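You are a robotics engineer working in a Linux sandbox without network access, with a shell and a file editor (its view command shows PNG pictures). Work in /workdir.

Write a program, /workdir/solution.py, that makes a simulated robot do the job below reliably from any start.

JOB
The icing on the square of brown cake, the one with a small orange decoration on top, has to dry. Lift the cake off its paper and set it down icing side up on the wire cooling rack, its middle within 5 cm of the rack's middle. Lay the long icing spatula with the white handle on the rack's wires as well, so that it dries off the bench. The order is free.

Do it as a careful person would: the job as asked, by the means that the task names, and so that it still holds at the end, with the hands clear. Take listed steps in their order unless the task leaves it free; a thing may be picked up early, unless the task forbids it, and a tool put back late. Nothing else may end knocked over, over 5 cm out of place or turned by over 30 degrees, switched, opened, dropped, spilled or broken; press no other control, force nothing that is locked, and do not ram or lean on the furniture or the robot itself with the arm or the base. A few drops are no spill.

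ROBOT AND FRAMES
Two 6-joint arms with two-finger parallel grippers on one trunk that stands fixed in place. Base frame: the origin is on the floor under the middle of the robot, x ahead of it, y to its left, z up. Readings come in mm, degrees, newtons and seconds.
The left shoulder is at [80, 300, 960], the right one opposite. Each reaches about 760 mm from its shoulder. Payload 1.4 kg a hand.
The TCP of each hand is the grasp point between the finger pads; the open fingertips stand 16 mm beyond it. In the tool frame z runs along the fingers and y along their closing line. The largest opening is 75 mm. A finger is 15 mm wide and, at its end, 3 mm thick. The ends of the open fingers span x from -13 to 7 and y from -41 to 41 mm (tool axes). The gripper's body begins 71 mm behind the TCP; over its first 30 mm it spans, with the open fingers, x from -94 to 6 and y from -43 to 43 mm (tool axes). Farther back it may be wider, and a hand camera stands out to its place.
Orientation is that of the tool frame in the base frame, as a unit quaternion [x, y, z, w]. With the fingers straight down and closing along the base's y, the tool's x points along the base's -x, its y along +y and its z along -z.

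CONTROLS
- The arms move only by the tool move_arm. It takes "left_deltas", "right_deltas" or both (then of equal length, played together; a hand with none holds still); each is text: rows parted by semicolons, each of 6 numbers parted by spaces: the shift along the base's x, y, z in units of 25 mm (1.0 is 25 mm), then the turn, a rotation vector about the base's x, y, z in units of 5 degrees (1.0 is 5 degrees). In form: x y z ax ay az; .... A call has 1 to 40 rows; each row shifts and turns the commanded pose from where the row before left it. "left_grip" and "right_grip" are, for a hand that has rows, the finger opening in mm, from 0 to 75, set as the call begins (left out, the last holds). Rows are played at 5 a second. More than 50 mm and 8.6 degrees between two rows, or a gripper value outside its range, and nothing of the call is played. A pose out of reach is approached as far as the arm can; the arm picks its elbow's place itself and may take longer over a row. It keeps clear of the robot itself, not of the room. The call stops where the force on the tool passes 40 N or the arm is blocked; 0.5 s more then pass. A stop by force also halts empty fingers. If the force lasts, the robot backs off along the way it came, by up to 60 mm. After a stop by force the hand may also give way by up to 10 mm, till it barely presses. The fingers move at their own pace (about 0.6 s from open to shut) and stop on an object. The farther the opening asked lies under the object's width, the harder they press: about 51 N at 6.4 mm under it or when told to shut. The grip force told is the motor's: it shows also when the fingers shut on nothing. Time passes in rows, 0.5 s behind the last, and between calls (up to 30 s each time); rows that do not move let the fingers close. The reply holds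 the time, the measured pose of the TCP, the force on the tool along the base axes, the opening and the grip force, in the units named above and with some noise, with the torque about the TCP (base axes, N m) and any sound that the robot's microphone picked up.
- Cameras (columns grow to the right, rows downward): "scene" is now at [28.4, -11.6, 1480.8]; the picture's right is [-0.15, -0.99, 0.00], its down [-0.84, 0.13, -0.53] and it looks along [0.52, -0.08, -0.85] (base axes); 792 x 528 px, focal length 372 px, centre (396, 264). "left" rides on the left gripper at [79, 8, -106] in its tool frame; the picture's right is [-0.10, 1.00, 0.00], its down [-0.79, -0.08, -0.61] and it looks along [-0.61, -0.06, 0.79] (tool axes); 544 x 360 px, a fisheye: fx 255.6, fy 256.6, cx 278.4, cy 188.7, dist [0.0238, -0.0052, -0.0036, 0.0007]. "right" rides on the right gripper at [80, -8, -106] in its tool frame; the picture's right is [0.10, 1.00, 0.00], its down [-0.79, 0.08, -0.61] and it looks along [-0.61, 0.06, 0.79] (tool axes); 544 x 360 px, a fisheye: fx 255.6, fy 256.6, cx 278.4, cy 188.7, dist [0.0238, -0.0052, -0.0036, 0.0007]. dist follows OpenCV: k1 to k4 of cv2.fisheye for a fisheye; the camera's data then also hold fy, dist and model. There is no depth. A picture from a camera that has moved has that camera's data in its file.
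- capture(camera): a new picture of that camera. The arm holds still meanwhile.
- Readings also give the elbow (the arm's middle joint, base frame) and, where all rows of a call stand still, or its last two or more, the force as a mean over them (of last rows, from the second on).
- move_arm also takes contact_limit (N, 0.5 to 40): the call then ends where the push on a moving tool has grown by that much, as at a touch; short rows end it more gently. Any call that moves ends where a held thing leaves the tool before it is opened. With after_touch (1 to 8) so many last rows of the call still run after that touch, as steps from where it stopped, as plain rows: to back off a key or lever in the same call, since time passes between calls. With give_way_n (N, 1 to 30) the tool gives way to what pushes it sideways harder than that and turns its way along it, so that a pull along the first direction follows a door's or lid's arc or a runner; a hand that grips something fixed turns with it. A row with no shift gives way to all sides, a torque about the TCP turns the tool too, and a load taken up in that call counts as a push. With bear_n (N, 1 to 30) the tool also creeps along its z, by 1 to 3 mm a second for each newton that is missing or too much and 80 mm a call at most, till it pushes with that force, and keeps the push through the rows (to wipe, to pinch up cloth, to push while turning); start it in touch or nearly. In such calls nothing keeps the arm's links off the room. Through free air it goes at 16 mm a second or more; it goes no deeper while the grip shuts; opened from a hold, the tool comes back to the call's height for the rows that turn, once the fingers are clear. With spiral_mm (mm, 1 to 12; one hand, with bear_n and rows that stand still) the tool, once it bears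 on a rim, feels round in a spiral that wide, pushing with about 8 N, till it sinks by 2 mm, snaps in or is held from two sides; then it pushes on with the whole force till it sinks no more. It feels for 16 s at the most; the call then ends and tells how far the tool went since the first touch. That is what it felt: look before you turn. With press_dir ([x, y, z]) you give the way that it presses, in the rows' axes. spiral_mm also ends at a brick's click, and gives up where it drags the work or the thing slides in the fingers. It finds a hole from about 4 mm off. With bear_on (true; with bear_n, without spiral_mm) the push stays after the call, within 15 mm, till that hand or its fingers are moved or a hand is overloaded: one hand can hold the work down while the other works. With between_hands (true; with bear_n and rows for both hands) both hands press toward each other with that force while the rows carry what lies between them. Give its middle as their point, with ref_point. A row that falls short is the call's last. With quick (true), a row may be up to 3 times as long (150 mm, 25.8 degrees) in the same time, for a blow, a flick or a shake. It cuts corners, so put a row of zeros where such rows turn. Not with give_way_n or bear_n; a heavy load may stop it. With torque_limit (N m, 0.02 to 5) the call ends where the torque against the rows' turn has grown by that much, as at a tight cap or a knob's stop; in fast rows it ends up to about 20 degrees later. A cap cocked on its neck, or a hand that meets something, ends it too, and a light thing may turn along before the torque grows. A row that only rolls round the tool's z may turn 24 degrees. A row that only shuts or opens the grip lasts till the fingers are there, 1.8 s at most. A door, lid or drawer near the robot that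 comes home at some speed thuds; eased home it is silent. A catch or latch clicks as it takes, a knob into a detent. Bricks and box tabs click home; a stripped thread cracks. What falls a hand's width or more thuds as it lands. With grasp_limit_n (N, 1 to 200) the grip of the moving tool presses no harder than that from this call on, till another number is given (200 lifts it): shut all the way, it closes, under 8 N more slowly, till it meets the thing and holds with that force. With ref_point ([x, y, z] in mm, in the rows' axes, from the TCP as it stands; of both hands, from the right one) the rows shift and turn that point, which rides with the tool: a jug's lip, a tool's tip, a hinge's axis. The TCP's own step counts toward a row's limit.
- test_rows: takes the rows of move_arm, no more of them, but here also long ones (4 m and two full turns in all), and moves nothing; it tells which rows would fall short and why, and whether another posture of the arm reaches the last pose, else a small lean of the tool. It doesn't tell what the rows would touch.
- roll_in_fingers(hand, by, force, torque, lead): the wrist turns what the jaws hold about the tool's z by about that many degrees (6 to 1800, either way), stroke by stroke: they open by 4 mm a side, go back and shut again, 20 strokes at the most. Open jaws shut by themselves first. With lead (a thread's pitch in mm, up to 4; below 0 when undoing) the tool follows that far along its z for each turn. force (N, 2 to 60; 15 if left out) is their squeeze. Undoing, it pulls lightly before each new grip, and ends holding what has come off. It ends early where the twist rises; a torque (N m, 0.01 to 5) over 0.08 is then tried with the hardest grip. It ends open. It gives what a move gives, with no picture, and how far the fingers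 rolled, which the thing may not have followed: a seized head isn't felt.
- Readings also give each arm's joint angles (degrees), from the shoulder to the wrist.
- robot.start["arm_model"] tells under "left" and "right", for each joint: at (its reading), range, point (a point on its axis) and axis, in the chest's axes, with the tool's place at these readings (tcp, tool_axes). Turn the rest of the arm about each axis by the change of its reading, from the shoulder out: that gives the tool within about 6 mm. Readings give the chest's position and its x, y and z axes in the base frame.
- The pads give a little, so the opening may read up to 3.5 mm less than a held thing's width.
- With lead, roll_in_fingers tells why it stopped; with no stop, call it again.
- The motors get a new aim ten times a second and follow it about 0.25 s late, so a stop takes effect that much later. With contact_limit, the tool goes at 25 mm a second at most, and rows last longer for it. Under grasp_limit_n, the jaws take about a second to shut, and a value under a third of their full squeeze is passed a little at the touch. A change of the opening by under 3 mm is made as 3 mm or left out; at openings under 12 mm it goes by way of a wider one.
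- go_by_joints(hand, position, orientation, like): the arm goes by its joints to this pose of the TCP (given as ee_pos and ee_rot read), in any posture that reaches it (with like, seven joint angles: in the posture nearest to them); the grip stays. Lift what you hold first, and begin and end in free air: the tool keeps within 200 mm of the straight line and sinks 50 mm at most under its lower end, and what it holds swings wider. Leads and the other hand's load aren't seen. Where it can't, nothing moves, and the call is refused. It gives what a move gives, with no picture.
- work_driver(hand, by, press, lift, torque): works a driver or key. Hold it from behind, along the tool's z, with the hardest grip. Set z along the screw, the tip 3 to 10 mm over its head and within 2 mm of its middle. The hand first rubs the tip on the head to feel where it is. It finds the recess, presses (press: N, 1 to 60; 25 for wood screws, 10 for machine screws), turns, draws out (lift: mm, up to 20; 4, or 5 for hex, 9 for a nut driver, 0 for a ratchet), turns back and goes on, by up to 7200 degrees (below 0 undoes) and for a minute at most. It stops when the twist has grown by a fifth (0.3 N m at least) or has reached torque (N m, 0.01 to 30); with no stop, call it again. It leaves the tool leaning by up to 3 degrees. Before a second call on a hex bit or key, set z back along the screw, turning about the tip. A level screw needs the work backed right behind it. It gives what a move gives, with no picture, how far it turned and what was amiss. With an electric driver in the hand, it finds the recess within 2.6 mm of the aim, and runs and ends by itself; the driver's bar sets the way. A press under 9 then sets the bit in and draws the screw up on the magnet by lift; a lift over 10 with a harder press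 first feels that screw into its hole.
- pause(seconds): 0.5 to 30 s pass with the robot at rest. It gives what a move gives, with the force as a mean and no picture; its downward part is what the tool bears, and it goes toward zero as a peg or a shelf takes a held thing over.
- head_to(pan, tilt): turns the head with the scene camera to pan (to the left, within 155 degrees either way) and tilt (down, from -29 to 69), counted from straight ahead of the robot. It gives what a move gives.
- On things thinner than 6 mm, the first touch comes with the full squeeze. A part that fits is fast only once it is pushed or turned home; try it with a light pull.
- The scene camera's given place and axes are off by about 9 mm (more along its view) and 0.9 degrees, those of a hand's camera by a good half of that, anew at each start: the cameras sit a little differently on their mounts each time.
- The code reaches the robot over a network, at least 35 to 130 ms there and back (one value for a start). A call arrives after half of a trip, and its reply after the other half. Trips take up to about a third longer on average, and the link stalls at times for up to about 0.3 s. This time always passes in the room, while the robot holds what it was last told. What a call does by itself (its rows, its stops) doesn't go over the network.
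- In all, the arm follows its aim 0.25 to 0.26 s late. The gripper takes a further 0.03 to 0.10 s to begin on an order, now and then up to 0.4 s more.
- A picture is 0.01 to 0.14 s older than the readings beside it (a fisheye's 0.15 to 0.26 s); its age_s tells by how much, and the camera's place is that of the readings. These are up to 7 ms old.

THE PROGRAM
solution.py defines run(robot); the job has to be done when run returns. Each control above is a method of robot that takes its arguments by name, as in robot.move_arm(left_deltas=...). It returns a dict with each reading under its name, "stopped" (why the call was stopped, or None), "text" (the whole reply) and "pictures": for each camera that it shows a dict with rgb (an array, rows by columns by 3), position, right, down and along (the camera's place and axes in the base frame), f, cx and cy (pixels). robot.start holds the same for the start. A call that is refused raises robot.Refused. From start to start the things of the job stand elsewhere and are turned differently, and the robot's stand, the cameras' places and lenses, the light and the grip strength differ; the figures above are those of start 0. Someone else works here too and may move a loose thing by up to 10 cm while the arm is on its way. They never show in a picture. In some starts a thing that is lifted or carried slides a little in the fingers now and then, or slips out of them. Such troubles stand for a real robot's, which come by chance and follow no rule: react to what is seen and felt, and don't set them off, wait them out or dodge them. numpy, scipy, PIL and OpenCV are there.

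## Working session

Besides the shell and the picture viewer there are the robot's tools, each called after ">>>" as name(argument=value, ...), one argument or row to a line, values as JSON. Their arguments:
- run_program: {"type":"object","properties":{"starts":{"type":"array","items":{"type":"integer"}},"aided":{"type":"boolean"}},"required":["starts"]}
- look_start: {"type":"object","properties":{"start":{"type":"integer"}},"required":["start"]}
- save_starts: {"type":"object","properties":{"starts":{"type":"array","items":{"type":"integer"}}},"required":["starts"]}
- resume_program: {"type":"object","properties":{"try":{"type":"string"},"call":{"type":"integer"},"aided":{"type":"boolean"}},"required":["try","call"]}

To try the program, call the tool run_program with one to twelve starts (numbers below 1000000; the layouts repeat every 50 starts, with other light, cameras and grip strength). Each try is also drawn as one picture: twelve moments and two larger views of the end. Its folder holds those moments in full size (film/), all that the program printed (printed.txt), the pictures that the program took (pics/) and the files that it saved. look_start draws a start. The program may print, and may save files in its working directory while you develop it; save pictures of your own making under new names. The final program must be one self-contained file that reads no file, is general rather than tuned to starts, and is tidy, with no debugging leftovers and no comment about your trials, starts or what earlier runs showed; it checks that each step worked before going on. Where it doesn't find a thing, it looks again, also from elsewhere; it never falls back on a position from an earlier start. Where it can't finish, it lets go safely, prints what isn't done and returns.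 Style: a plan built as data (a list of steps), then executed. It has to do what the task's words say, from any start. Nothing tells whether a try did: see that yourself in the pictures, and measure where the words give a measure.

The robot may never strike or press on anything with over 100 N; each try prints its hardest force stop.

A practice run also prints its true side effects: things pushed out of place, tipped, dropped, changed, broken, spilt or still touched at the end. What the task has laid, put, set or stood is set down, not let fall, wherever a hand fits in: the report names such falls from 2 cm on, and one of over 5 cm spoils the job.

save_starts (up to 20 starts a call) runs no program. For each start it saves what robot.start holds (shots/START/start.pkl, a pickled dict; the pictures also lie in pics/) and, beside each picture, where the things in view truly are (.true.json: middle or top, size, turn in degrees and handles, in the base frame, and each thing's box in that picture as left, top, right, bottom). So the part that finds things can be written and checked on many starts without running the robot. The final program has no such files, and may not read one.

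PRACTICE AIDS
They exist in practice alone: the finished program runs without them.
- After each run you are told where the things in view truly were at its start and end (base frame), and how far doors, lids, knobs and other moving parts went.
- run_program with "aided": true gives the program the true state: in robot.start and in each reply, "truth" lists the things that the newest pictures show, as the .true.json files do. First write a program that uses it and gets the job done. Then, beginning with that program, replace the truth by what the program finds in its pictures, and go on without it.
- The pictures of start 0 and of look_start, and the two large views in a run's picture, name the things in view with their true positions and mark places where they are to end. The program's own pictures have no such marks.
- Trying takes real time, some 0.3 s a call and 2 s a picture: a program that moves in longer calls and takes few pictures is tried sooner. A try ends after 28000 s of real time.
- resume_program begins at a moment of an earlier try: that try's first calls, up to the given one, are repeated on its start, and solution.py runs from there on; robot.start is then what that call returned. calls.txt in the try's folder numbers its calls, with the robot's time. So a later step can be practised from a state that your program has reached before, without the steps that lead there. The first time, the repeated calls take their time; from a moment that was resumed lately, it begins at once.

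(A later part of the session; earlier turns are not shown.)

```bash
cd /workdir; cat dev/p_task.py
```

```text
# --------------------------------------------------------------- the steps

Way = namedtuple("Way", "cost sighting grip route")       # route: the places that a thing passes, to its last
Fingers = namedtuple("Fingers", "open shut squeeze least most")     # least, most: their width on a good hold


class Job:
    """The robot's parts, and where the head last saw the things (None: not found)."""

    SCORES = {"rack": (0.35, 0.45), "cake": (0.72, 0.8), "spatula": (0.6, 0.75)}      # enough, and sure

    def __init__(self, robot):
        self.head = Head(robot)
        self.hands = [Hand(robot, "left"), Hand(robot, "right")]
        self.places = dict.fromkeys(self.SCORES)
        self.draw_left = MOST_DRAW
        self.lifted = set()

    def find(self, *names, gazes=None):
        """Look for these things, from one gaze after another until each is seen clearly."""
        found = {}
        for overview in islice(self.head.overviews(), gazes):
            for name in names:
                rack = found.get("rack", self.places["rack"])
                place = overview.rack() if name == "rack" else getattr(overview, name)(rack)
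                if place.score > (found[name].score if name in found else self.SCORES[name][0]):
                    found[name] = place
            names = [name for name in names if name not in found or found[name].score < self.SCORES[name][1]]
            if not names:
                break
        self.places.update(found)
        return found

    def survey(self):
        """Clear the view and look for everything afresh."""
        self.places = dict.fromkeys(self.SCORES)
        for hand in self.hands:
            hand.park()
        self.find("rack", "cake", "spatula")

    def floor(self, point):
        """The height of what lies under a point or close beside it."""
        rack, spatula = self.places["rack"], self.places["spatula"]
        if spatula and outside(spatula, SPATULA_HALF, point) < 25:
            return spatula.pos[2] + SPATULA_HEIGHT
        return RACK_Z if outside(rack, RACK_HALF, point) < 20 else BENCH_Z

    def cake_is_placed(self):
        rack, cake = self.places["rack"], self.places["cake"]
        return bool(rack and cake and apart(rack.pos, cake.pos) < 42)

    def spatula_is_placed(self):
        rack, cake, spatula = (self.places[name] for name in ("rack", "cake", "spatula"))
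        return bool(rack and spatula and np.all(spatula_margins(spatula, rack, cake) > (-15, 10, -110, 0, -np.inf)))


def spatula_margins(spatula, rack, cake):
    """How far its butt, heel and tip lie within the rack's rim, and it and the fingers on it from the cake."""
    within = -outside(rack, RACK_HALF, along(spatula, [-SPATULA_HALF[0], 0.0, SPATULA_HALF[0]]))
    if cake is None:
        return np.r_[within, np.inf, np.inf]
    line = np.r_[SPATULA_BALANCE, SPATULA_LINE]
    away = outside(cake, CAKE_HALF, along(spatula, line))
    return np.r_[within, away.min() - SPATULA_HALF[1], away[0] - FINGER_ROOM]


class Transfer:
    """The steps that moving the cake and moving the spatula have in common.

    A subclass gives the thing's NAME, WEIGHT, edges and their variants(), the VIEWS (back, up)
    from which to measure it, how the FINGERS treat it, and the ways() to move it.
    """

    def __init__(self, job):
        self.job = job
        self.hand = self.sighting = self.grip = self.route = None
        self.holding = False

    def pose(self, back=0.0, up=0.0):
        return self.sighting.tool_pose(self.grip, back, up)

    def stand_off(self, back, up=0.0):
        """The pose `back` mm short of the grip's point, or as near to that as the arm reaches."""
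        back -= self.grip.back
        more = self.sighting.shortfall(self.grip, back, up)
        return self.pose(back + (more if np.isfinite(more) else 0.0), up)

    def look(self, span, rivals=None):
        """Take a picture with the hand, and go by the sighting that its pictures bear out best."""
        view = self.hand.view()
        borne_out = [sighting for sighting in rivals or [self.sighting] if sighting.look(view, span)]
        require(borne_out, f"the hand's camera does not show the {self.NAME} where it was")
        self.sighting = max(borne_out, key=lambda sighting: sighting.score)

    def views(self, sighting, grip):
        return [(back, up) for back, up in self.VIEWS if np.isfinite(sighting.shortfall(grip, back - grip.back, up))]

    def choose(self, ways):
        way = min(ways, key=lambda way: way.cost, default=None)
        require(way, f"no hand can bring the {self.NAME} onto the rack")
        self.hand, self.sighting, self.grip, self.route = way.sighting.hand, way.sighting, way.grip, way.route

    def choose_hand(self):
        for name in ("rack", self.NAME):
            require(self.job.places[name], f"the {name} is not to be seen")
        sightings = [Sighting(hand, self.job.places[self.NAME]) for hand in self.job.hands]
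        self.choose(way for sighting, yaw in product(sightings, (0, 180)) for way in self.ways(sighting, yaw, 50))

    def measure(self):
        """Find the thing with the hand's camera, and bring the head's view into line with that."""
        first, *others = self.views(self.sighting, self.grip)
        pos, rot = self.stand_off(*first)
        self.hand.move(at_height(pos, TRAVEL_Z), rot, 30)
        self.hand.settle(pos, rot)
        rivals = [Sighting(self.hand, self.sighting.place, self.edges, variant) for variant in self.variants()]
        rivals[0].score += 0.15          # the first variant is the likeliest
        self.look(60, rivals)
        seen, at_first = self.job.find(self.NAME, gazes=1), self.sighting.place
        for view in others:
            self.hand.settle(*self.stand_off(*view))
            self.look(20, rivals)
        if seen and apart(at_first.pos, self.sighting.place.pos) < 20:
            self.job.head.learn(seen[self.NAME].pos, self.sighting.place.pos)
        self.job.find("rack", "cake", "spatula", gazes=1)

    def choose_way(self):
        self.choose(self.ways(self.sighting, self.grip.yaw, 0))

    def take(self):
        self.hand.grip(self.FINGERS.shut, grasp_limit_n=self.FINGERS.squeeze)
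        require(self.FINGERS.least < self.hand.width < self.FINGERS.most,
                f"the fingers have not closed on the {self.NAME}")
        self.holding, self.hand.load = True, self.WEIGHT

    def holds(self):
        return self.holding and self.hand.width > self.FINGERS.shut + 3

    def go_holding(self, up, step):
        self.hand.settle(*self.stand_off(self.grip.back, up), step=step, within=7)
        require(self.holds(), f"the {self.NAME} has slipped out of the fingers")

    def hover(self):
        return HOVER

    def lift(self):
        self.job.lifted.add(self.NAME)
        self.go_holding(RACK_Z + self.hover() - self.sighting.level, 5)

    def carry(self):
        for place in self.route:
            self.sighting = self.sighting.moved_to(place)
            self.go_holding(self.hover(), 14)

    def lower(self, poses):
        """Go down until the hand stays above its aim by more than the lost weight accounts for."""
        for pos, rot in poses:
            self.hand.move(pos, rot, 4)
            if self.hand.pos[2] - pos[2] > 4 + 5 * self.WEIGHT:
                self.holding = False
                return
        raise Failed(f"nothing bears the {self.NAME}")

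    def set_down(self):
        self.lower(self.pose(0.0, up) for up in range(0, -50, -4))

    def let_go(self):
        self.hand.relax()
        self.hand.grip(np.clip(self.hand.width, self.FINGERS.open, OPEN))
        self.hand.rise(45.0, 5.0)

    def give_up(self):
        """Set down what is still held where it is, and get the hand clear."""
        if self.hand is None:
            return
        self.hand.play([], still=5)
        if self.holds():
            self.lower([(self.hand.pos - down * UP, self.hand.rot) for down in range(5, 150, 5)])
        self.let_go()


class CakeTransfer(Transfer):
    """The cake barely fits between the fingers, and it may stand at the end of the arm's reach.

    A flatter hand reaches farther, but has to grip higher to keep its camera off the bench.
    """

    NAME, WEIGHT, edges = "cake", 1.5, staticmethod(cake_edges)
    FINGERS = Fingers(open=OPEN, shut=40, squeeze=5, least=49, most=68)
    VIEWS = [(270, 55), (165, 60), (100, 35)]
    GRIPS = {(45, 6): 0, (56, 10): 0.2, (58, 14): 7, (60, 18): 14, (35, 4): 20}      # (pitch, back): cost
    BACK_AT_CORNERS, BACK_TO_LIFT = 46, 27       # the fingertips are past its corners; the hold bears its weight
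    NEAR_ENOUGH = 30                             # to the rack's middle

    def variants(self):
        """The cake's foot is sharp on the paper and indistinct on the wires."""
        return [0.4 if self.sighting.level == BENCH_Z else 4.0]

    def hover(self):
        """The farther back the cake is held, the lower its far end hangs."""
        return HOVER + 0.6 * (self.grip.back - 6)

    def grip_at(self, place, yaw, pitch, back):
        """The lowest grip at this pitch for which the camera passes over all that is in its way."""
        behind, _, over = tool_axes(0, pitch) @ CAMERA_IN_TOOL
        floor = max(self.job.floor(place.pos + (behind - off) * heading(place.yaw + yaw)) for off in (0, 35, 70))
        height = max(24.0, max(floor - place.pos[2], 0) + CAMERA_CLEARANCE - over)
        return Grip(height * UP, yaw, pitch, back)

    def target(self, sighting, grip):
        """The rack's middle, or the nearest place to it from which the other hand can go on."""
        rack, hand = self.job.places["rack"], sighting.hand
        other = Sighting(next(other for other in self.job.hands if other is not hand), rack)
        for offset in sorted(product(range(-144, 145, 8), range(-72, 73, 8), [0]), key=np.linalg.norm):
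            pos = rack.pos + turn(rack.yaw * UP) @ offset
            for twist in (0, 15, -15, 30, -30, 45, -45):
                place = Place(pos, bearing(pos - hand.shoulder) + twist - grip.yaw)
                handy = (other.moved_to(Place(pos, place.yaw + error)).reaches(grip, back)
                         for error, back in product((-10, 10), (-25, 90)))
                if (sighting.moved_to(place).reaches(grip, 0.0, 12.0) and self.has_room(place, grip)
                        and (apart(pos, rack.pos) < self.NEAR_ENOUGH or all(handy))):
                    return place
        return None

    def has_room(self, place, grip):
        spatula = self.job.places["spatula"]
        return (self.grip_at(place, *grip[1:]).at[2] <= grip.at[2]
                and (spatula is None or outside(spatula, SPATULA_HALF, place.pos) > 60))

    def ways(self, sighting, yaw, doubt):
        for (pitch, back), cost in self.GRIPS.items():
            grip = self.grip_at(sighting.place, yaw, pitch, back)
            draw = sighting.shortfall(grip)
            if (grip.at[2] < 36 and back + draw - self.job.draw_left < self.BACK_TO_LIFT + doubt
                    and self.views(sighting, grip)):
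                target = self.target(sighting, grip)
                if target:
                    miss = apart(target.pos, self.job.places["rack"].pos)
                    cost += (0.008 if sighting.level == BENCH_Z else 0.1) * draw ** 2 + max(draw - self.job.draw_left, 0)
                    yield Way(cost + (miss if miss < self.NEAR_ENOUGH else 60), sighting, grip, [target])

    def line_up(self):
        """Centre the open fingers just before the cake's near face."""
        for tolerance in np.linspace(0.8, 1.8, 8):
            self.hand.settle(*self.stand_off(CAKE_HALF[0] + 23, 1.0), step=6)
            self.look(12)
            error = self.stand_off(CAKE_HALF[0] + 23, 1.0)[0] - self.hand.pos
            if abs(error @ heading(self.sighting.place.yaw + 90)) < tolerance and abs(error[2]) < 4:
                return
        raise Failed("the fingers do not line up with the cake")

    def reach_round(self):
        """Slide the fingers along the cake's sides, checking first that their tips have passed its corners."""
        for back in (self.BACK_AT_CORNERS, self.grip.back):
            before = self.sighting.place.pos
            if back == self.grip.back or apart(self.hand.pos, before) > back + 8:
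                self.hand.settle(*self.stand_off(back), step=3)
                self.look(12)
                require(apart(self.sighting.place.pos, before) < 6, "a finger pushes the cake")

    def draw_near(self):
        """If the grip is out of reach, take the cake lightly by its near end and draw it closer."""
        grip = self.grip
        if self.sighting.shortfall(grip) > 12:
            self.grip = self.grip_at(self.sighting.place, grip.yaw, *max(self.GRIPS))
        self.line_up()
        self.reach_round()
        for _ in range(3):
            place, draw = self.sighting.place, min(self.sighting.shortfall(grip), self.job.draw_left)
            if draw <= min(7, 22 - grip.back):
                break
            self.draw(draw + 8)
            self.reach_round()
            self.job.draw_left = max(self.job.draw_left - apart(place.pos, self.sighting.place.pos), 0)
        require(grip.back + self.sighting.shortfall(grip) < self.BACK_TO_LIFT, "the cake stays out of reach")
        if self.grip is not grip:
            self.grip = grip
            self.reach_round()

    def draw(self, distance):
        start, place = self.hand.pos, self.sighting.place
        with suppress(Slipped):          # so shallow a hold does not always count as one
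            self.hand.grip(57, grasp_limit_n=3)
        for _ in range(2):
            with suppress(Slipped):
                self.hand.move(start - distance * heading(place.yaw + self.grip.yaw) + 5 * UP, self.hand.rot, 3)
                break
        self.hand.grip(OPEN)
        self.sighting = self.sighting.moved_to(place._replace(pos=place.pos + at_height(self.hand.pos - start, 0)))
        self.sighting.loosen([5, 2, 0, 0, 0, 3, 0, 0, 0])
        self.look(20)

    def check_rack(self):
        """Follow the rack if it has been moved meanwhile."""
        before = self.job.places["rack"]
        if self.job.find("rack", gazes=1) and apart(self.job.places["rack"].pos, before.pos) > 12:
            self.route = [self.target(self.sighting, self.grip)]
            require(self.route[0], "the rack is out of reach")
            self.carry()


class SpatulaTransfer(Transfer):
    """The spatula is held at the front of its handle, and laid lengthwise beside the cake."""

    NAME, WEIGHT, edges = "spatula", 0.9, staticmethod(spatula_edges)
    FINGERS = Fingers(open=45, shut=0, squeeze=40, least=17, most=33)
    VIEWS = [(85, 110), (10, 70), (0, 45)]
    LEAST_MARGINS = np.array([15, 25, -85, 15, 10])
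    GOOD_MARGINS = np.array([30, 38, 20, 28, 22])

    def variants(self):
        return SPATULA_LIES if self.NAME in self.job.lifted else SPATULA_LIES[:1]

    def targets(self, start):
        """List (cost, place, direction away from the cake), the best first.

        On the rack the blade's tip may stand out. Last come places on the bench
        where the spatula points ahead, to be taken up again with a better grip.
        """
        rack, cake = self.job.places["rack"], self.job.places["cake"]
        targets = []
        for yaw, aside, ahead in product(rack.yaw + np.arange(0, 360, 6), (78, 90, 104, 125), range(-30, 91, 15)):
            for outward in (heading(yaw + 90), heading(yaw - 90)):
                place = Place(rack.pos + aside * outward + ahead * heading(yaw), yaw)
                margins = spatula_margins(place, rack, cake)
                if np.all(margins > self.LEAST_MARGINS):
                    lack = np.maximum(self.GOOD_MARGINS - margins, 0)
                    cost = lack @ (3, 3, 2, 5, 3) + 0.3 * abs(wrap(yaw - start.yaw)) + 0.05 * apart(start.pos, place.pos)
                    targets.append((cost, place, outward))
        for butt, yaw in product(along(start, [-SPATULA_HALF[0], -80.0, 0.0]), (0, -20, 20)):
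            place = Place(at_height(butt + (SPATULA_HALF[0] + 30) * heading(yaw), BENCH_Z), yaw)
            if abs(wrap(start.yaw)) > 45 and outside(rack, RACK_HALF, along(place, SPATULA_LINE)).min() > 40:
                targets.append((1000 + abs(yaw), place, np.zeros(3)))
        return sorted(targets, key=lambda target: target[0])

    def routes(self, start, target, outward):
        """Yield (cost, places on the way): low, to come in beside the cake, or else over it."""
        for off in (30, 70, 120):
            yield 0.1 * off, [target._replace(pos=target.pos + off * outward)]
        yield 200, [place._replace(pos=at_height(place.pos, RACK_Z + 70)) for place in (start, target)]

    def is_free(self, sighting, grip, route):
        """Whether the arm can follow a route, with the spatula well beside the cake or over it."""
        rack, cake = self.job.places["rack"], self.job.places["cake"]
        gap = min(32, spatula_margins(sighting.place, rack, cake)[3:].min())
        for (start, end), part in product(zip([sighting.place, *route], route), np.linspace(1, 0.1, 12)):
            held = (1 - part) * along(start, grip.at[0]) + part * along(end, grip.at[0])
            yaw = start.yaw + part * wrap(end.yaw - start.yaw)
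            place = Place(at_height(held - grip.at[0] * heading(yaw), end.pos[2]), yaw, roll=part * end.roll)
            if not sighting.moved_to(place).reaches(grip, 0.0, HOVER):
                return False
            if end.pos[2] <= RACK_Z and spatula_margins(place, rack, cake)[3:].min() < gap:
                return False
        return True

    def ways(self, sighting, yaw, doubt):
        """Yield ever better ways. A flatter hand, a grip farther back and a slight roll add reach."""
        start, least = sighting.place, np.inf
        height = (sighting.variant or SPATULA_LIES[0]).grip
        grips = [Grip(np.array([SPATULA_BALANCE - back, 0, height]), yaw, pitch, 0.0)
                 for back in (0, 25) for pitch in (35, 44, 51, 15)]
        grips = [grip for grip in grips if sighting.shortfall(grip, 0.0, 45.0) <= doubt and self.views(sighting, grip)]
        for (cost, place, outward), grip, roll in product(self.targets(start) if grips else [], grips, (0, 10, -10)):
            cost += 0.5 * abs(grip.pitch - 35) + 2 * (SPATULA_BALANCE - grip.at[0]) + 2 * abs(roll) + 0.3 * yaw
            target = place._replace(roll=roll)
            if cost < least and sighting.moved_to(target).reaches(grip, 0.0, HOVER):
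                for detour, route in self.routes(start, target, outward):
                    if cost + detour < least and self.is_free(sighting, grip, route):
                        least = cost + detour
                        yield Way(least, sighting, grip, [*route, target])

    def reach_round(self):
        self.hand.settle(*self.pose(0.0, 25), step=10)
        self.look(12)
        self.hand.settle(*self.pose(), step=4, grip=55)


# ---------------------------------------------------------------- the plan

Task = namedtuple("Task", "goal is_done transfer steps")

PLAN = [
    Task("the cake stands icing side up on the middle of the rack", Job.cake_is_placed, CakeTransfer,
         ["choose_hand", "measure", "choose_way", "draw_near", "take", "lift", "carry",
          "check_rack", "set_down", "let_go"]),
    Task("the spatula lies on the rack's wires", Job.spatula_is_placed, SpatulaTransfer,
         ["choose_hand", "measure", "choose_way", "reach_round", "take", "lift", "carry", "set_down", "let_go"]),
]
ATTEMPTS = 7


def perform(robot, action):
    """Run one step; tell why, if it fails."""
    try:
        action()
    except (Failed, robot.Refused) as trouble:
        print(f"{action.__name__}: {trouble}")
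        return False
    return True


def run(robot):
    job = Job(robot)
    attempts = {task.goal: ATTEMPTS for task in PLAN}
    while True:
        perform(robot, job.survey)
        task = next((task for task in PLAN if attempts[task.goal] and not task.is_done(job)), None)
        if task is None:
            break
        attempts[task.goal] -= 1
        transfer = task.transfer(job)
        if not all(perform(robot, getattr(transfer, step)) for step in task.steps):
            perform(robot, transfer.give_up)
    for task in PLAN:
        print("done:" if task.is_done(job) else "NOT done:", task.goal)
```

```bash
cd /workdir; cat dev/p_scene.py dev/p_hand.py
```

```text
# ------------------------------------------- finding things from the head

Place = namedtuple("Place", "pos yaw score roll", defaults=[1.0, 0.0])


def outside(place, half, points):
    """How far points lie outside a thing's rectangle; below zero if they are inside."""
    excess = np.abs((points - place.pos) @ turn(place.yaw * UP))[..., :2] - half
    return np.linalg.norm(np.maximum(excess, 0), axis=-1) + np.minimum(excess.max(axis=-1), 0)


def along(place, distances):
    """Points on a thing's long axis."""
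    return place.pos + np.multiply.outer(distances, heading(place.yaw))


def apart(a, b):
    return np.hypot(a[0] - b[0], a[1] - b[1])


def top_view(view, image, centre, radii, cell, z):
    """An image as seen from above on the level z; rows run along x, columns along y."""
    x, y = np.meshgrid(*(centre[i] + cell * np.arange(-radii[i], radii[i] + 1) for i in (0, 1)), indexing="ij")
    return sample(image, view.project(np.dstack([x, y, np.full_like(x, z)])))


def closed(image, size):
    """An image with its dark gaps under `size` pixels filled."""
    return cv2.morphologyEx(image, cv2.MORPH_CLOSE, np.ones((size, size)))


def opened(image, size):
    """An image without its bright lines under `size` pixels."""
    return -closed(-image, size)


class Overview:
    """A head-camera picture, searched with flat templates of the three things.

    A template is a list of layers (colour map, height, patches); a patch
    (x0, x1, y0, y1, weight) adds the map's weighted mean over that rectangle.
    """

    WORKSPACE = (np.array([650.0, 0.0, BENCH_Z]), (310.0, 600.0))       # its middle and half size

    def __init__(self, view):
        self.view = view
        red, blue = view.rgb[..., 0], view.rgb[..., 2]
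        grey = (blue + 2) / (red + 8)
        bench = top_view(view, np.dstack([red, grey]), self.WORKSPACE[0], (30, 30), 10.0, BENCH_Z)
        wooden = (bench[..., 1] < 0.33) & (bench[..., 0] > 60)
        light = np.median(bench[..., 0][wooden]) if wooden.any() else 200.0
        level = red / light
        self.pale = ramp(grey, 0.35, 0.55) * ramp(level, 0.6, 0.85)
        self.dark = ramp(level, 0.6, 0.42) * ramp(grey, 0.15, 0.3)
        self.crumb = closed(ramp(level, 0.85, 0.65) * ramp(grey, 0.35, 0.22), 3)
        self.orange = ramp(level, 0.7, 0.95) * ramp(blue / (closed(blue, 21) + 1), 0.85, 0.65) * closed(self.pale, 21)
        glint = (blue - opened(blue, 5)) / light
        wire = ramp(closed(glint, 7), 0.08, 0.2)
        self.wire_not_wood = wire - (1 - wire) * ramp(grey, 0.45, 0.3)
        self.glint = ramp(glint, 0.05, 0.3)

    def match(self, layers, centre, span, cell, yaws):
        """Best place of a template within `span` of a centre, among some yaws."""
        size = max(np.hypot(x, y) for layer in layers for p in layer[2] for x in p[:2] for y in p[2:4])
        half, reach = int(size / cell) + 2, np.divide(span, cell).astype(int)
        x, y = np.mgrid[-half:half + 1, -half:half + 1].astype(np.float32) * cell
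        maps = [top_view(self.view, image, centre, half + reach, cell, centre[2] + z) for image, z, _ in layers]
        best = Place(centre, 0.0, -np.inf)
        for yaw in yaws:
            cos, sin, _ = heading(yaw).astype(np.float32)
            u, v = cos * x + sin * y, cos * y - sin * x
            score = 0
            for seen, (_, _, patches) in zip(maps, layers):
                kernel = 0
                for x0, x1, y0, y1, weight in patches:
                    depth = np.minimum(np.minimum(u - x0, x1 - u), np.minimum(v - y0, y1 - v))
                    patch = ramp(depth, -cell / 2, cell / 2)
                    kernel = kernel + patch * np.float32(weight / patch.sum())
                score = score + cv2.matchTemplate(seen, kernel, cv2.TM_CCORR)
            if score.max() > best.score:
                offset = np.unravel_index(score.argmax(), score.shape) - reach
                best = Place(centre + cell * np.r_[offset, 0], wrap(yaw), float(score.max()))
        return best

    def refine(self, layers, place):
        return self.match(layers, place.pos, (10, 10), 1.5, place.yaw + np.arange(-5, 5.5))

    def search(self, layers, yaws, rack=None):
        """Search the workspace; what is seen over the rack stands on the rack's level."""
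        place = self.match(layers, *self.WORKSPACE, 4.0, yaws)
        eye = self.view.position
        raised = eye + (place.pos - eye) * (RACK_Z - eye[2]) / (BENCH_Z - eye[2])
        if rack and outside(rack, RACK_HALF, raised) < 0:
            place = place._replace(pos=raised)
        return self.refine(layers, place)

    def rack(self):
        (a, b), z = RACK_HALF, RACK_Z - BENCH_Z
        layers = [(self.wire_not_wood, z, [(-a, a, -b, b, 0.5), *frame(a, b, 0, 20, -0.25)]),
                  (self.glint, z, frame(a, b, -5, 1, 0.25))]
        place = self.search(layers, range(0, 180, 4))
        return place._replace(pos=at_height(place.pos, RACK_Z))

    def spatula(self, rack):
        def bar(span, half, weight):
            return [(*span, 2 - half, half - 2, weight), (*span, half + 5, half + 20, -weight / 2),
                    (*span, -half - 20, -half - 5, -weight / 2)]

        ends = [(x, x + 15, -9, 9, -0.05) for x in (HANDLE_SPAN[0] - 22, HANDLE_SPAN[1] + 10)]
        handle, blade = bar(HANDLE_SPAN, HANDLE_HALF_WIDTH, 0.6) + ends, bar((0, SPATULA_HALF[0]), SPATULA_HALF[1], 0.4)
        templates = [[(opened(self.pale, 5), (lie.rear + lie.front) / 2 - 3, handle),
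                      (opened(self.dark, 5), (lie.heel + lie.tip) / 2, blade)] for lie in SPATULA_LIES]
        return max((self.search(layers, range(0, 360, 4), rack) for layers in templates), key=lambda place: place.score)

    def cake(self, rack):
        a, b = CAKE_HALF
        layers = [(self.pale, CAKE_HEIGHT, frame(a, b, -14, 0, 0.5) + frame(a, b, 3, 11, -0.15)),
                  (self.orange, DECORATION_HEIGHT, [(-10, 10, -10, 10, 0.3)]),
                  (self.crumb, 0.75 * CRUMB_HEIGHT, frame(a, b, -4, 4, 0.3)),
                  (self.crumb, 0.25 * CRUMB_HEIGHT, frame(a, b, -4, 4, 0.3) + [(-10, 10, -10, 10, -0.3)])]
        return self.search(layers, range(0, 180, 6), rack)


def frame(a, b, inner, outer, weight):
    """Four patches along a rectangle's sides, from `inner` to `outer` mm outside it."""
    return [(a + inner, a + outer, -b, b, weight / 4), (-a - outer, -a - inner, -b, b, weight / 4),
            (-a, a, b + inner, b + outer, weight / 4), (-a, a, -b - outer, -b - inner, weight / 4)]


class Head:
    """The head camera, whose mounting error is learnt from what the hands measure."""

    GAZES = [(0, 46), (-20, 52), (20, 52), (0, 62), (0, 34)]
    MOUNT_SPREAD = np.array([6.0, 6.0, 9.0, 0.7, 0.7, 0.7])

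    def __init__(self, robot):
        self.robot, self.gaze = robot, None
        self.mount, self.cov = np.zeros(6), np.diag(self.MOUNT_SPREAD ** 2)

    def view(self, picture, mount):
        view = View(picture)
        view.position += mount[:3] @ view.axes
        view.axes = turn(mount[3:]) @ view.axes
        return view

    def overviews(self):
        """Yield a new picture for each gaze in turn, for as long as the caller asks."""
        for gaze in self.GAZES:
            if gaze != self.gaze:
                self.robot.head_to(pan=gaze[0], tilt=gaze[1])
                self.gaze = gaze
            self.picture = self.robot.capture(camera="scene")["pictures"]["scene"]
            yield Overview(self.view(self.picture, self.mount))

    def learn(self, seen, measured):
        """Take in that a point which the head put at `seen` is at `measured` for a hand."""
        measured = at_height(measured, seen[2])
        now = self.view(self.picture, self.mount)
        slopes = np.array([self.view(self.picture, self.mount + nudge).project(measured) - now.project(measured)
                           for nudge in 0.1 * np.eye(6)]).T / 0.1
        surprise = now.project(seen) - now.project(measured)
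        weight = np.linalg.inv(slopes @ self.cov @ slopes.T + 2.0 ** 2 * np.eye(2))
        if surprise @ weight @ surprise < 4.0 ** 2:
            gain = self.cov @ slopes.T @ weight
            self.mount, self.cov = self.mount + gain @ surprise, self.cov - gain @ slopes @ self.cov


# --------------------------------------- fitting outlines in hand pictures

# How the colour changes across an edge, from inside a thing to outside it.
BRIGHTER = (0.6, 0.6, 0.2)
LESS_BROWN = (0.2, 0.6, 0.8)
LESS_ORANGE = (-0.7, 0.6, 0.6)
LESS_PALE = (0.2, -0.2, -1.0)
ANY_CHANGE = (0.0, 0.0, 0.0)

Edge = namedtuple("Edge", "start end inside change slack")     # slack: mm it may lie off the model


class Outline:
    """Points along model edges, as they appear in a picture."""

    def __init__(self, edges, to_pixels, spacing=3.0):
        rows = []
        for number, edge in enumerate(edges):
            start, end = np.array(edge.start, float), np.array(edge.end, float)
            length = np.linalg.norm(end - start)
            count = max(1, round(length / spacing))
            rows += [(start + (end - start) * (i + 0.5) / count, (end - start) / length, number, *edge[2:])
                     for i in range(count)]
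        self.points, tangents, numbers, inside, self.change, self.slack = map(np.array, zip(*rows))
        order = np.arange(len(rows))
        neighbours = (numbers == numbers[:, None]) & (np.abs(order - order[:, None]) <= 2)
        self.smooth = neighbours / neighbours.sum(axis=0)
        self.pixels = to_pixels(self.points)
        normals = (to_pixels(self.points + tangents) - self.pixels) @ [[0, 1], [-1, 0]]
        lengths = np.linalg.norm(normals, axis=1) + 1e-9
        normals, self.weights = normals / lengths[:, None], np.minimum(lengths / np.median(lengths), 1)
        self.votes = self.weights / (0.5 + self.slack) / np.bincount(numbers)[numbers] ** 0.8
        self.normals = normals * np.sign(np.sum(normals * (self.pixels - to_pixels(inside)), axis=1))[:, None]

    def contrast(self, image, shifts, gap):
        """Expected colour change across each point, for each shift of the points."""
        outer, inner = (sample(image, self.pixels + shifts + s * gap * self.normals) for s in (1, -1))
        rise = np.where(self.change.any(axis=1), np.sum((outer - inner) * self.change, axis=-1),
                        0.7 * np.linalg.norm(outer - inner, axis=-1))
        return rise / (30 + 0.25 * (outer + inner).mean(axis=-1))

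    def score(self, image, shifts=0.0, gap=2.0):
        found = np.tanh(2 * self.contrast(image, shifts, gap) @ self.smooth)
        return np.average(found, axis=-1, weights=self.votes)

    def best_shift(self, image, span):
        steps = np.arange(-span, span + 1, 2.0)
        shifts = np.stack(np.meshgrid(steps, steps), axis=-1).reshape(-1, 1, 2)
        return shifts[self.score(cv2.GaussianBlur(image, (0, 0), 2), shifts, 4.0).argmax(), 0]

    def offsets(self, image, reach):
        """How far outward the picture's edge lies from each point, and how clear it is."""
        steps = np.arange(-reach, reach + 0.1, 0.25)
        contrast = self.contrast(image, steps[:, None, None] * self.normals, 1.25) @ self.smooth
        best = (contrast * np.exp(-0.5 * (steps / reach) ** 2)[:, None]).argmax(axis=0)
        return steps[best], ramp(contrast[best, np.arange(len(best))], 0.08, 0.3)


class Estimate:
    """Pose parameters with their covariance, improved by fitting edges in pictures."""

    def __init__(self, mean, spread):
        self.mean, self.cov = np.array(mean, float), np.diag(np.square(spread))
        self.share = 0.8                 # of the outline, found in the last picture
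        self.score = 0.0                 # the contrast along it, summed over all pictures

    def loosen(self, spread):
        self.cov = self.cov + np.diag(np.square(spread))

    def fit(self, image, edges, project, span, shifts, needed):
        """Update from one picture if the `needed` share of the outline is found in it.

        edges(params) lists the model's visible edges; project(params, points) draws them.
        The search covers `span` pixels, and starts from each of the position's `shifts`.
        """
        starts = [self.mean + np.pad(shift, (0, len(self.mean) - 3)) for shift in shifts]
        fits = [self.refine(start, image, edges, project, span) for start in starts]
        score, self.share, mean, cov = max(fits, key=lambda fit: fit[0])
        self.score += score
        if self.share >= needed:
            self.mean, self.cov = mean, cov
        return self.share >= needed

    def refine(self, params, image, edges, project, span):
        """Return the score, share found, parameters and covariance of the fit nearest to `params`."""
        prior = np.linalg.inv(self.cov)
        for reach in (None, 9, 7, 5, 4, 3, 3):
            outline = Outline(edges(params), lambda points: project(params, points))
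            if reach is None:
                offsets = outline.normals @ outline.best_shift(image, span)
                clear, noise = 1.0, 1.0
            else:
                offsets, clear = outline.offsets(image, reach)
                noise = 0.15 * reach + 1.3 * outline.slack
            moved = [project(params + nudge, outline.points) for nudge in 0.1 * np.eye(len(params))]
            slopes = np.sum((np.array(moved) - outline.pixels) * outline.normals, axis=2).T / 0.1
            step, misfit = np.zeros(len(params)), 0.0
            for _ in range(5):
                weights = outline.weights * clear / (noise ** 2 + misfit ** 2) / 3
                information = prior + slopes.T @ (slopes * weights[:, None])
                step = np.linalg.solve(information, slopes.T @ (weights * offsets) + prior @ (self.mean - params))
                misfit = offsets - slopes @ step
            params = params + step
        shown = np.all((outline.pixels > 3) & (outline.pixels < np.array(image.shape[1::-1]) - 4), axis=1)
        found = shown * clear * (np.abs(misfit) < 1.5 * noise)
        share = outline.votes @ found / max(outline.votes @ shown, 0.2 * outline.votes.sum())
        return outline.score(image), share, params, np.linalg.inv(information)


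FINGER_INNER = [(7, 0, 16), (-6, 0, 15), (-40, 0, -35)]
FINGER_OUTER = [(7, 0, 16), (7, 2.5, 16), (7, 7.3, -11), (7, 17.4, -35)]


def finger_edges(opening):
    """Outline of the fingers in the tool frame, as the hand's camera sees them."""
    edges = []
    for sign in (1, -1):
        def placed(point):
            return np.array([point[0], sign * (point[1] + opening / 2), point[2]])
        for line in (FINGER_INNER, FINGER_OUTER):
            edges += [Edge(placed(a), placed(b), placed((3, 2, -15)), BRIGHTER, 0.2) for a, b in zip(line, line[1:])]
    return edges


def cake_edges(eye, foot_slack):
    """Outline of the cake, in its own frame, as seen from `eye`."""
    a, b = CAKE_HALF
    corners = np.array([(a, b, 0), (-a, b, 0), (-a, -b, 0), (a, -b, 0)])
    facing = [eye[1] > b, eye[0] < -a, eye[1] < -b, eye[0] > a]
    top, crumb, middle = CAKE_HEIGHT * UP, CRUMB_HEIGHT * UP, CAKE_HEIGHT / 2 * UP
    edges = []
    for i in range(4):
        start, end = corners[i], corners[(i + 1) % 4]
        if facing[i]:
            edges.append(Edge(start, end, middle, LESS_BROWN, foot_slack))
            edges.append(Edge(start + crumb, end + crumb, start, LESS_BROWN, 2.0))
        if facing[i] != (eye[2] > CAKE_HEIGHT):
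            edges.append(Edge(start + top, end + top, middle, ANY_CHANGE, 0.8))
        if facing[i] != facing[i - 1]:
            edges.append(Edge(start, start + crumb, middle, LESS_BROWN, 0.5))
    centre, radii = DECORATION_HEIGHT * UP, np.array(DECORATION_RADII)
    sight = (centre - eye) / radii
    side = heading(bearing(sight) - 90)
    rise = np.cross(side, sight / np.linalg.norm(sight))
    arc = [centre + radii * (np.cos(t) * side + np.sin(t) * rise) for t in np.radians(np.arange(-30, 211, 30))]
    return edges + [Edge(p, q, centre, LESS_ORANGE, 4.0) for p, q in zip(arc, arc[1:])]


def spatula_edges(eye, lie):
    """Outline of the spatula, in its own frame, as seen from an `eye` above it."""
    (rear, front), (tip, half) = HANDLE_SPAN, SPATULA_HALF
    handle, blade = ((rear + front) / 2, 0, (lie.rear + lie.front) / 2), (tip / 2, 0, (lie.heel + lie.tip) / 2)
    butt = 3 if eye[0] < rear else lie.rear + 2
    edges = [Edge((rear, -8, butt), (rear, 8, butt), handle, LESS_PALE, 2.0),
             Edge((front, -9, lie.front + 4), (front, 9, lie.front + 4), handle, LESS_PALE, 1.0),
             Edge((tip, -7, lie.tip), (tip, 7, lie.tip), blade, BRIGHTER, 1.0)]
    for sign in (1, -1):
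        edges += [Edge((rear, sign * HANDLE_HALF_WIDTH, lie.rear), (front, sign * HANDLE_HALF_WIDTH, lie.front),
                       handle, LESS_PALE, 1.2),
                  Edge((15, sign * half, lie.heel + 1), (tip - 15, sign * half, lie.tip - 1), blade, BRIGHTER, 0.4)]
    return edges


class Hand(Arm):
    """An arm with the camera on its gripper."""

    mount_shift = None

    def view(self):
        """A new picture, its camera placed in the tool frame by where the fingers appear."""
        view = View(self.robot.capture(camera=self.side)["pictures"][self.side])
        view.position, view.axes = (view.position - self.pos) @ self.rot, view.axes @ self.rot
        if self.mount_shift is None:
            shift = Estimate(np.zeros(3), [5.0, 5.0, 5.0])
            require(shift.fit(view.rgb, lambda _: finger_edges(self.width), lambda by, points: view.project(points + by),
                              26, np.outer([-14, -7, 0, 7, 14], view.axes[2]), 0.65),
                    f"the {self.side} camera does not show the fingers")
            self.mount_shift = shift.mean
        view.position = view.position - self.mount_shift
        return view


# A grip in a thing's own frame: the fingers point toward yaw and stop `back` mm short of `at`.
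Grip = namedtuple("Grip", "at yaw pitch back")


class Sighting(Estimate):
    """Where a thing is for one hand.

    The parameters are its position, its lean and yaw, and the turn by which the
    tool's true axes differ from the arm's readings. edges(eye, variant) is its outline.
    """

    DRIFT = np.array([1.5, 1.5, 1.5, 0.1, 0.1, 0.3, 0.4, 0.4, 0.4])

    def __init__(self, hand, place, edges=None, variant=None):
        super().__init__([*place.pos, 0, 0, place.yaw, 0, 0, 0], [20, 20, 10, 0.3, 0.3, 3, 2, 3, 2])
        self.hand, self.level, self.edges, self.variant = hand, place.pos[2], edges, variant

    @staticmethod
    def axes(params):
        return turn([0, 0, params[5]]) @ turn([params[3], params[4], 0])

    @property
    def place(self):
        return Place(at_height(self.mean, self.level), self.mean[5])

    def moved_to(self, place):
        moved = copy(self)
        moved.mean = np.r_[place.pos + (self.mean[2] - self.level) * UP, place.roll, 0, place.yaw, self.mean[6:]]
        moved.level = place.pos[2]
        return moved

    def look(self, view, span):
        """Fit the thing in the hand's picture, within `span` pixels of where it is expected."""
        hand = self.hand

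        def project(params, points):
            return view.project((points @ self.axes(params).T + params[:3] - hand.pos) @ hand.rot @ turn(params[6:]))

        def sight(params):
            return params[:3] - hand.pos - hand.rot @ turn(params[6:]) @ view.position

        def edges(params):
            return self.edges(-sight(params) @ self.axes(params), self.variant)

        self.loosen(self.DRIFT)
        deeper, aside = 0.06 * sight(self.mean), span / 3 * hand.rot[:, 1]
        shifts = [np.zeros(3), deeper, -deeper, aside, -aside]
        return self.fit(view.rgb, edges, project, span, shifts, np.clip(0.7 * self.share, 0.5, 0.62))

    def tool_pose(self, grip, back=0.0, up=0.0):
        """The readings at which the hand truly has this grip, or stands off from it."""
        axes = self.axes(self.mean)
        pos = self.mean[:3] + axes @ (grip.at - (grip.back + back) * heading(grip.yaw)) + up * UP
        return pos, axes @ tool_axes(grip.yaw, grip.pitch) @ turn(self.mean[6:]).T

    def reaches(self, grip, back=0.0, up=0.0):
        return self.hand.reaches(*self.tool_pose(grip, back, up))

    def shortfall(self, grip, back=0.0, up=0.0):
        """How much farther back the hand has to stay to be within the arm's reach."""
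        return next((more for more in range(120) if self.reaches(grip, back + more, up)), np.inf)
```

```bash
cd /workdir; cat dev/x_dbg.py dev/d.sh dev/st.py; python3 dev/st.py 017; ls runs/017_start17 runs/017_start17/film; cat runs/017_start17/printed.txt
```

```text
# ---- development logging
np.set_printoptions(precision=1, suppress=True, linewidth=200)
_f = open('dbg.txt', 'w')
def _log(*a): print(*a, file=_f, flush=True)
def _pl(p): return p and f"{p.pos} {p.yaw:.0f} s{p.score:.2f}"
_T = {}
def _wrap(cls, name, after):
    f = getattr(cls, name)
    def g(self, *a, **k):
        r = f(self, *a, **k); after(self, r, *a); return r
    g.__name__ = name; setattr(cls, name, g)
_wrap(Overview, 'rack', lambda s, r, *a: _log('   rack', _pl(r)))
_wrap(Overview, 'cake', lambda s, r, *a: _log('   cake', _pl(r)))
_wrap(Overview, 'spatula', lambda s, r, *a: _log('   spat', _pl(r)))
_wrap(Head, 'learn', lambda s, r, *a: _log('   learn', a[0], a[1], s.mount))
_wrap(Sighting, 'look', lambda s, r, *a: _log('   look', _N[0], f'{s.share:.2f}', s.mean, 'rel', (s.hand.pos - s.mean[:3]) @ s.axes(s.mean), _T.get('cake' if s.edges is cake_edges else 'tula', '')))
_wrap(Arm, 'move', lambda s, r, *a: _log('      mv', _N[0], s.side[0], a[0], 'err', s.pos - a[0], turn_between(a[1], s.rot), 'el', s.posture[3], 'w', s.width, f'{s.lag[0]:.2f}'))
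_wrap(Arm, 'grip', lambda s, r, *a: _log('   grip', a, s.width))
_wrap(Transfer, 'choose', lambda s, r, *a: _log('   way', s.hand.side, s.grip, [_pl(p) for p in s.route]))
_perform = perform
def perform(robot, action):
    _log(action.__name__.upper(), 'call', _N[0], {k: v for k, v in _T.items()} or '')
    _T.clear()
    ok = _perform(robot, action)
    if not ok: _log('FAILED')
    return ok
_N = [0]
class _R:
    def __init__(s, r): s.r = r
    def __getattr__(s, n):
        f = getattr(s.r, n)
        if n in ('start', 'Refused'): return f
        def g(**k):
            _N[0] += 1
            r = f(**k)
            for t in r.get('truth') or []:
                if 'centre' in t and t['name'] in ('pumpkin cake', 'icing spatula'): _T[t['name'][-4:]] = t['centre']
            if r.get('stopped'): _log('   STOP', r['stopped'])
            for l in r['text'].split('\n'):
                if 'sound' in l.lower() or 'heard' in l.lower(): _log('   SOUND', l)
            return r
        return g
_run = run
def run(robot):
    try: _run(_R(robot))
    except Exception as e:
        import traceback; _log(traceback.format_exc()); print('CRASH', repr(e))
# usage: d.sh run from to [grep -v pattern]
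sed 's/  */ /g; s/\[ /[/g; s/\. / /g; s/\.\]/]/g; s/ \]/]/g; s/\.0,/,/g; s/\.0\]/]/g' /workdir/runs/$1/dbg.txt | sed -n "/$2/,/$3/p" | grep -v -E "${4:-NOTHING}" | cut -c1-140
import sys,glob,re
for r in sorted(glob.glob(f'runs/{sys.argv[1]}_*'),key=lambda r:int(r.split('start')[1])):
    o=''; sec=''; cake=False; way=''; rel=''
    for l in open(r+'/dbg.txt'):
        l=re.sub(r' +',' ',l).replace('[ ','[')
        if l[0]!=' ':
            sec=l.split()[0]; m=re.search(r"'cake': \[(\d+)\S* (-?\d+)\S* (\d+)",l)
            if cake and sec=='DRAW_NEAR': o+=' |'+way
            if cake and sec=='TAKE': o+=f' rel{rel}'+(f' x{m[1]}' if m else '')
            if cake and m and sec in('CARRY','CHECK_RACK'): o+=f' z{m[3]}'
            if sec=='FAILED': o+=' F'
        if l.startswith(' way'): cake='[-' not in l.split('yaw')[0]; way='p'+re.search(r'pitch=(\d+)',l)[1]
        if l.startswith(' look'): rel=[round(float(v)) for v in re.search(r'rel \[(.*?)\]',l)[1].split()]
        if cake and l.startswith(' grip (4'): o+=f" g{float(l.split()[-1]):.0f}"
        if cake and l.startswith(' mv'):
            w=float(l.split(' w ')[1].split()[0])
            if w<72 and sec in('DRAW_NEAR','LIFT','CARRY'): o+=f" w{w:.0f}({float(re.search(r'err .(.*?)]',l)[1].split()[2]):.0f})"
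    print(r.split('start')[1],o)
8  |p56 w57(-5) rel[-15, 0, 22] x739 g58 w58(0) z975 w54(-1) z976
11  |p56 w60(-4) rel[-10, -2, 25] x747 g61 w54(-7) z968 w54(-2) z973
14  |p56 w57(-2) rel[-11, 0, 27] x736 g58 w58(-5) z966 w58(0) z973 F F
15  |p56 w57(-4) rel[-9, 0, 26] x737 g58 w58(-6) z970 w58(2) z977 |p45 rel[4, -2, 24] x608 g58 w58(-0) z973 w58(0) z972
16  |p56 rel[-11, 0, 25] x723 g61 w58(-7) w58(-0) z975 w58(-2) z971
17  |p56 rel[-11, 0, 26] x723 g58 w58(-25) w58(-1) z971 w58(-0) z972
18  |p56 w60(-8) rel[-10, -2, 29] x752 g58 w58(-2) z970 w58(-1) z970
19  |p56 w60(-4) rel[-11, -2, 26] x745 g60 w60(-9) w60(-0) z975 w60(-0) z972
20  |p56 w60(-4) rel[-10, -1, 29] x757 g58 w58(-1) z969 w58(1) z973
21  |p56 w60(-4) rel[-10, -1, 26] x746 g60 w57(-8) w57(-8) z966 w57(-5) z968
22  |p56 rel[-13, 1, 24] x773 g61 w58(-1) z973 w58(-7) z968
23  |p56 w58(-10) rel[-11, -2, 25] x757 g60 w57(-4) z965 w57(-2) z967 F F
runs/017_start17:
calls.txt
dbg.txt
film
film.png
pics
printed.txt
solution.py

runs/017_start17/film:
00_0s.png
01_9s.png
02_21s.png
03_33s.png
04_48s.png
05_54s.png
06_70s.png
07_76s.png
08_81s.png
09_100s.png
10_119s.png
11_119s.png
done: the cake stands icing side up on the middle of the rack
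done: the spatula lies on the rack's wires
```

```bash
cd /workdir; sh dev/d.sh 017_start17 ^SURVEY ^LET_GO | head -120
```

```text
SURVEY call 0 
 mv 1 l [288.8 376.4 1050] err [25.4 6.5 -4.6] [1.5 -5.5 -0] el 83.3 w 75.1 0.17
 mv 2 l [240 460 1050] err [-0.8 0.4 -0.5] [0.2 -0 0.1] el 96.1 w 75.1 0.13
 mv 4 r [240 -460 1050] err [-0.4 1.1 0.5] [-0.3 -0.1 0.1] el 96.1 w 75.1 0.26
 rack [606 12 918] 112 s0.79
 cake [734 368 900] 12 s0.97
 spat [586 -300 900] 18 s0.94
CHOOSE_HAND call 7 {'cake': [723, 353, 925], 'tula': [586, -312, 915]}
 way left Grip(at=array([0., 0., 25]), yaw=0, pitch=56, back=10) ['[606 12 918] -28 s1.00']
MEASURE call 7 
 mv 8 l [469.9 311.9 1050] err [-0.1 -0.4 -2.5] [0.2 0.5 0.1] el 111.0 w 75.1 0.07
 mv 9 l [469.9 311.9 980] err [-0.4 0 -3.8] [0 0.5 -0.1] el 125.4 w 75.1 0.05
 look 10 1.00 [731.5 356.6 879.5 0 -0 11.7 0.1 -4.9 -1.3] rel [-265.5 9.3 96.9] [723, 353, 925]
 cake [734 368 900] 13 s0.96
 mv 12 l [569.8 323.2 964.4] err [0.2 -1.6 -0.5] [-0.2 -0 -0.1] el 97.9 w 75.1 0.10
 look 13 1.00 [730.5 355.7 880.2 0 -0.1 11.4 0.1 -4.7 -1.3] rel [-163.9 -1.7 84] [723, 353, 925]
 mv 14 l [632.4 335.9 940.1] err [-0.2 -1.2 0.8] [0.2 0.1 -0.1] el 81.6 w 75.1 0.18
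 look 15 0.99 [730 353.4 880.6 0 -0.1 10.7 0.4 -4.5 -1] rel [-99.5 -0.2 60.5] [723, 353, 925]
 learn [734 368 900] [730 353.4 900] [2 0.4 1.8 0.1 -0.5 -0]
 rack [603.5 2.5 918] 112 s0.79
 cake [695.3 71.3 918] 24 s0.68
 spat [584.5 -308 900] 18 s0.94
CHOOSE_WAY call 16 {'cake': [723, 353, 925], 'tula': [586, -312, 915]}
 way left Grip(at=array([0., 0., 25]), yaw=0, pitch=56, back=10) ['[603.5 2.5 918] -29 s1.00']
DRAW_NEAR call 16 
 mv 17 l [670.1 342.1 906.5] err [-1.3 -0.1 -0.5] [0.2 0.5 0] el 71.6 w 75.1 0.20
 look 18 0.97 [729.9 353.2 881.7 0 -0.1 10.4 0.2 -4.6 -0.9] rel [-62 -0 24.4] [723, 353, 925]
 mv 19 l [684.6 344.9 906.6] err [0.7 -0.1 0.8] [-0.1 0.1 0] el 64.5 w 75.1 0.20
 look 20 0.96 [729.9 352.9 881.9 0 -0.1 10.2 0.2 -4.5 -0.8] rel [-45.3 -0.1 25.6] [723, 353, 925]
 mv 21 l [720 351.1 907] err [-0.5 0.3 1.5] [-0 -0.1 -0.1] el 43.4 w 75.1 0.17
 look 22 0.72 [730.7 352.9 883.1 -0 -0.2 10.2 0.2 -4.6 -0.7] rel [-11.2 0.5 25.5] [723, 353, 925]
TAKE call 22 {'cake': [723, 353, 925], 'tula': [586, -312, 915]}
 grip (40,) 58.3
LIFT call 25 {'cake': [723, 353, 925], 'tula': [586, -312, 915]}
 mv 26 l [714.9 350.1 958.5] err [-1.1 -1.3 -24.7] [-0.2 2.1 -0.2] el 32.2 w 58.3 0.17
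 mv 27 l [715.3 350.6 961.5] err [-1.9 1.1 -1.3] [-0 0.6 0.2] el 27.8 w 58.3 0.16
CARRY call 27 {'cake': [709, 354, 971], 'tula': [586, -312, 915]}
 mv 28 l [594.7 7.3 958.5] err [-2 0.4 -0.5] [0.1 0.2 -0.2] el 65.0 w 58.3 0.15
CHECK_RACK call 28 {'cake': [597, -3, 972], 'tula': [586, -312, 915]}
 rack [586 -69.5 918] 113 s0.60
 mv 30 l [577.8 -63.8 958.5] err [-1.6 0.7 0.5] [0.1 0.1 0.2] el 52.3 w 58.3 0.12
SET_DOWN call 30 {'cake': [578, -77, 972], 'tula': [586, -312, 915]}
 mv 31 l [577.8 -63.8 926.1] err [-0.4 0.2 3.5] [-0 -0.4 0] el 59.3 w 58.3 0.13
 mv 32 l [577.8 -63.8 922.1] err [1.6 -0 6.1] [-0.5 -0.9 0.1] el 60.1 w 58.3 0.11
 mv 33 l [577.8 -63.8 918.1] err [1.9 -1.3 8.8] [-0.9 -1.3 0] el 61.0 w 58.3 0.11
 mv 34 l [577.8 -63.8 914.1] err [2.6 -1.7 13.1] [-1.1 -1.4 0.1] el 61.0 w 58.3 0.11
LET_GO call 34 {'cake': [582, -80, 943], 'tula': [586, -312, 915]}
SURVEY call 38 {'cake': [582, -80, 942], 'tula': [586, -312, 915]}
 mv 39 l [564.6 -53.4 1050] err [1.9 -1 -1.3] [-0.1 -0.3 0] el 33.1 w 75.1 0.11
 mv 40 l [240 460 1050] err [-2 1.4 -1.3] [0 0.5 0.3] el 95.9 w 75.1 0.04
 rack [587.5 -71 918] 113 s0.70
 cake [575.9 -79.1 918] 145 s1.02
 spat [584.5 -308 900] 18 s0.94
CHOOSE_HAND call 42 {'cake': [582, -80, 942], 'tula': [586, -312, 915]}
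 way right Grip(at=array([-54 , 0 , 22.5]), yaw=0, pitch=15, back=0.0) ['[464.2 -123.4 918] 293 s1.00', '[491.8 -111.6 918] 293 s1.00']
MEASURE call 42 
 mv 43 r [452.3 -351 1050] err [2 0.7 0.4] [0 -0.5 0.2] el 50.9 w 75.1 0.22
 mv 44 r [452.3 -351 1032.5] err [-0.1 -0.7 -1.5] [0.1 0.1 -0.2] el 58.7 w 75.1 0.17
 look 45 0.93 [581.2 -306 892.5 -0 -0 20.8 0.4 0.8 1.3] rel [-136.7 3.2 138.5] [586, -312, 915]
 spat [583 -308 900] 18 s0.95
 mv 47 r [521.4 -328.8 985] err [-1.9 0.9 -0] [0.2 0.4 -0] el 42.7 w 75.1 0.16
 look 48 0.87 [585.2 -311.1 893.6 -0 -0.1 19.3 1.2 0.9 2.9] rel [-67.3 5.8 91.5] [586, -312, 915]
 mv 49 r [534.2 -329 961] err [-1.3 -0.5 -1.9] [0 0.3 0] el 44.7 w 75.1 0.13
 look 50 0.79 [586 -313.2 892.6 -0 -0.1 18.9 1.2 1.1 2.7] rel [-55.4 1.8 66.7] [586, -312, 915]
 learn [583 -308 900] [586 -313.2 900] [2.6 0.1 -0.7 0 -0.6 0.1]
 rack [588.5 -72 918] 113 s0.73
 cake [577.4 -80 918] 145 s1.02
 spat [586 -312 900] 18 s0.92
CHOOSE_WAY call 51 {'cake': [582, -80, 942], 'tula': [586, -312, 915]}
 way right Grip(at=array([-54 , 0 , 22.5]), yaw=0, pitch=15, back=0.0) ['[465.2 -124.4 918] 293 s1.00', '[492.8 -112.6 918] 293 s1.00']
REACH_ROUND call 51 
 mv 52 r [534.9 -330.8 939.9] err [-0.6 0.3 -3.1] [0 0.6 -0] el 51.4 w 75.1 0.14
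 look 53 0.82 [587 -313.7 893.5 -0 -0.1 19 1.3 1.2 2.6] rel [-55.2 1.2 43.4] [586, -312, 915]
 mv 54 r [535.9 -331.3 915.9] err [0.7 1.2 0.3] [0.2 -0 0] el 57.7 w 55.1 0.16
TAKE call 54 {'cake': [582, -80, 942], 'tula': [586, -312, 915]}
 grip (0,) 27.0
LIFT call 56 {'cake': [582, -80, 942], 'tula': [585, -309, 915]}
 mv 57 r [535.9 -331.3 963.9] err [1.4 0.9 0] [0.3 -0.5 0.2] el 43.2 w 27.0 0.16
CARRY call 57 {'cake': [582, -80, 942], 'tula': [585, -310, 963]}
 mv 58 r [440.5 -76.2 963.7] err [0.5 0.4 0.8] [0.1 -0.3 0.1] el 71.5 w 27.0 0.14
 mv 59 r [468.1 -64.5 963.7] err [-1.2 1.7 0.4] [0.1 -0.3 0.2] el 59.3 w 27.0 0.26
SET_DOWN call 59 {'cake': [582, -80, 942], 'tula': [488, -107, 966]}
 mv 60 r [468.1 -64.5 933.7] err [0.5 0.1 1.9] [0.1 -0.3 0.3] el 66.7 w 27.0 0.24
 mv 61 r [468.1 -64.5 929.7] err [0.2 0.5 5.4] [0.3 -0.6 0.1] el 67.3 w 27.0 0.24
 mv 62 r [468.1 -64.5 925.7] err [0.3 0.5 9.1] [0.3 -0.7 0.2] el 67.6 w 27.0 0.24
LET_GO call 62 {'cake': [582, -80, 942], 'tula': [490, -108, 937]}
SURVEY call 66 {'cake': [582, -80, 942], 'tula': [493, -108, 933]}
 mv 67 r [471.6 -61.4 1050] err [43.6 25.8 12.5] [7.5 -12 -0.2] el 25.7 w 45.1 0.24
 mv 68 r [240 -460 1050] err [-1.2 0.5 -0.9] [0.3 0.4 -0.2] el 95.9 w 75.1 0.22
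 rack [588.5 -73.5 918] 113 s0.70
 cake [577.4 -80 918] 144 s1.02
 spat [493.6 -107.8 918] -67 s0.98
```

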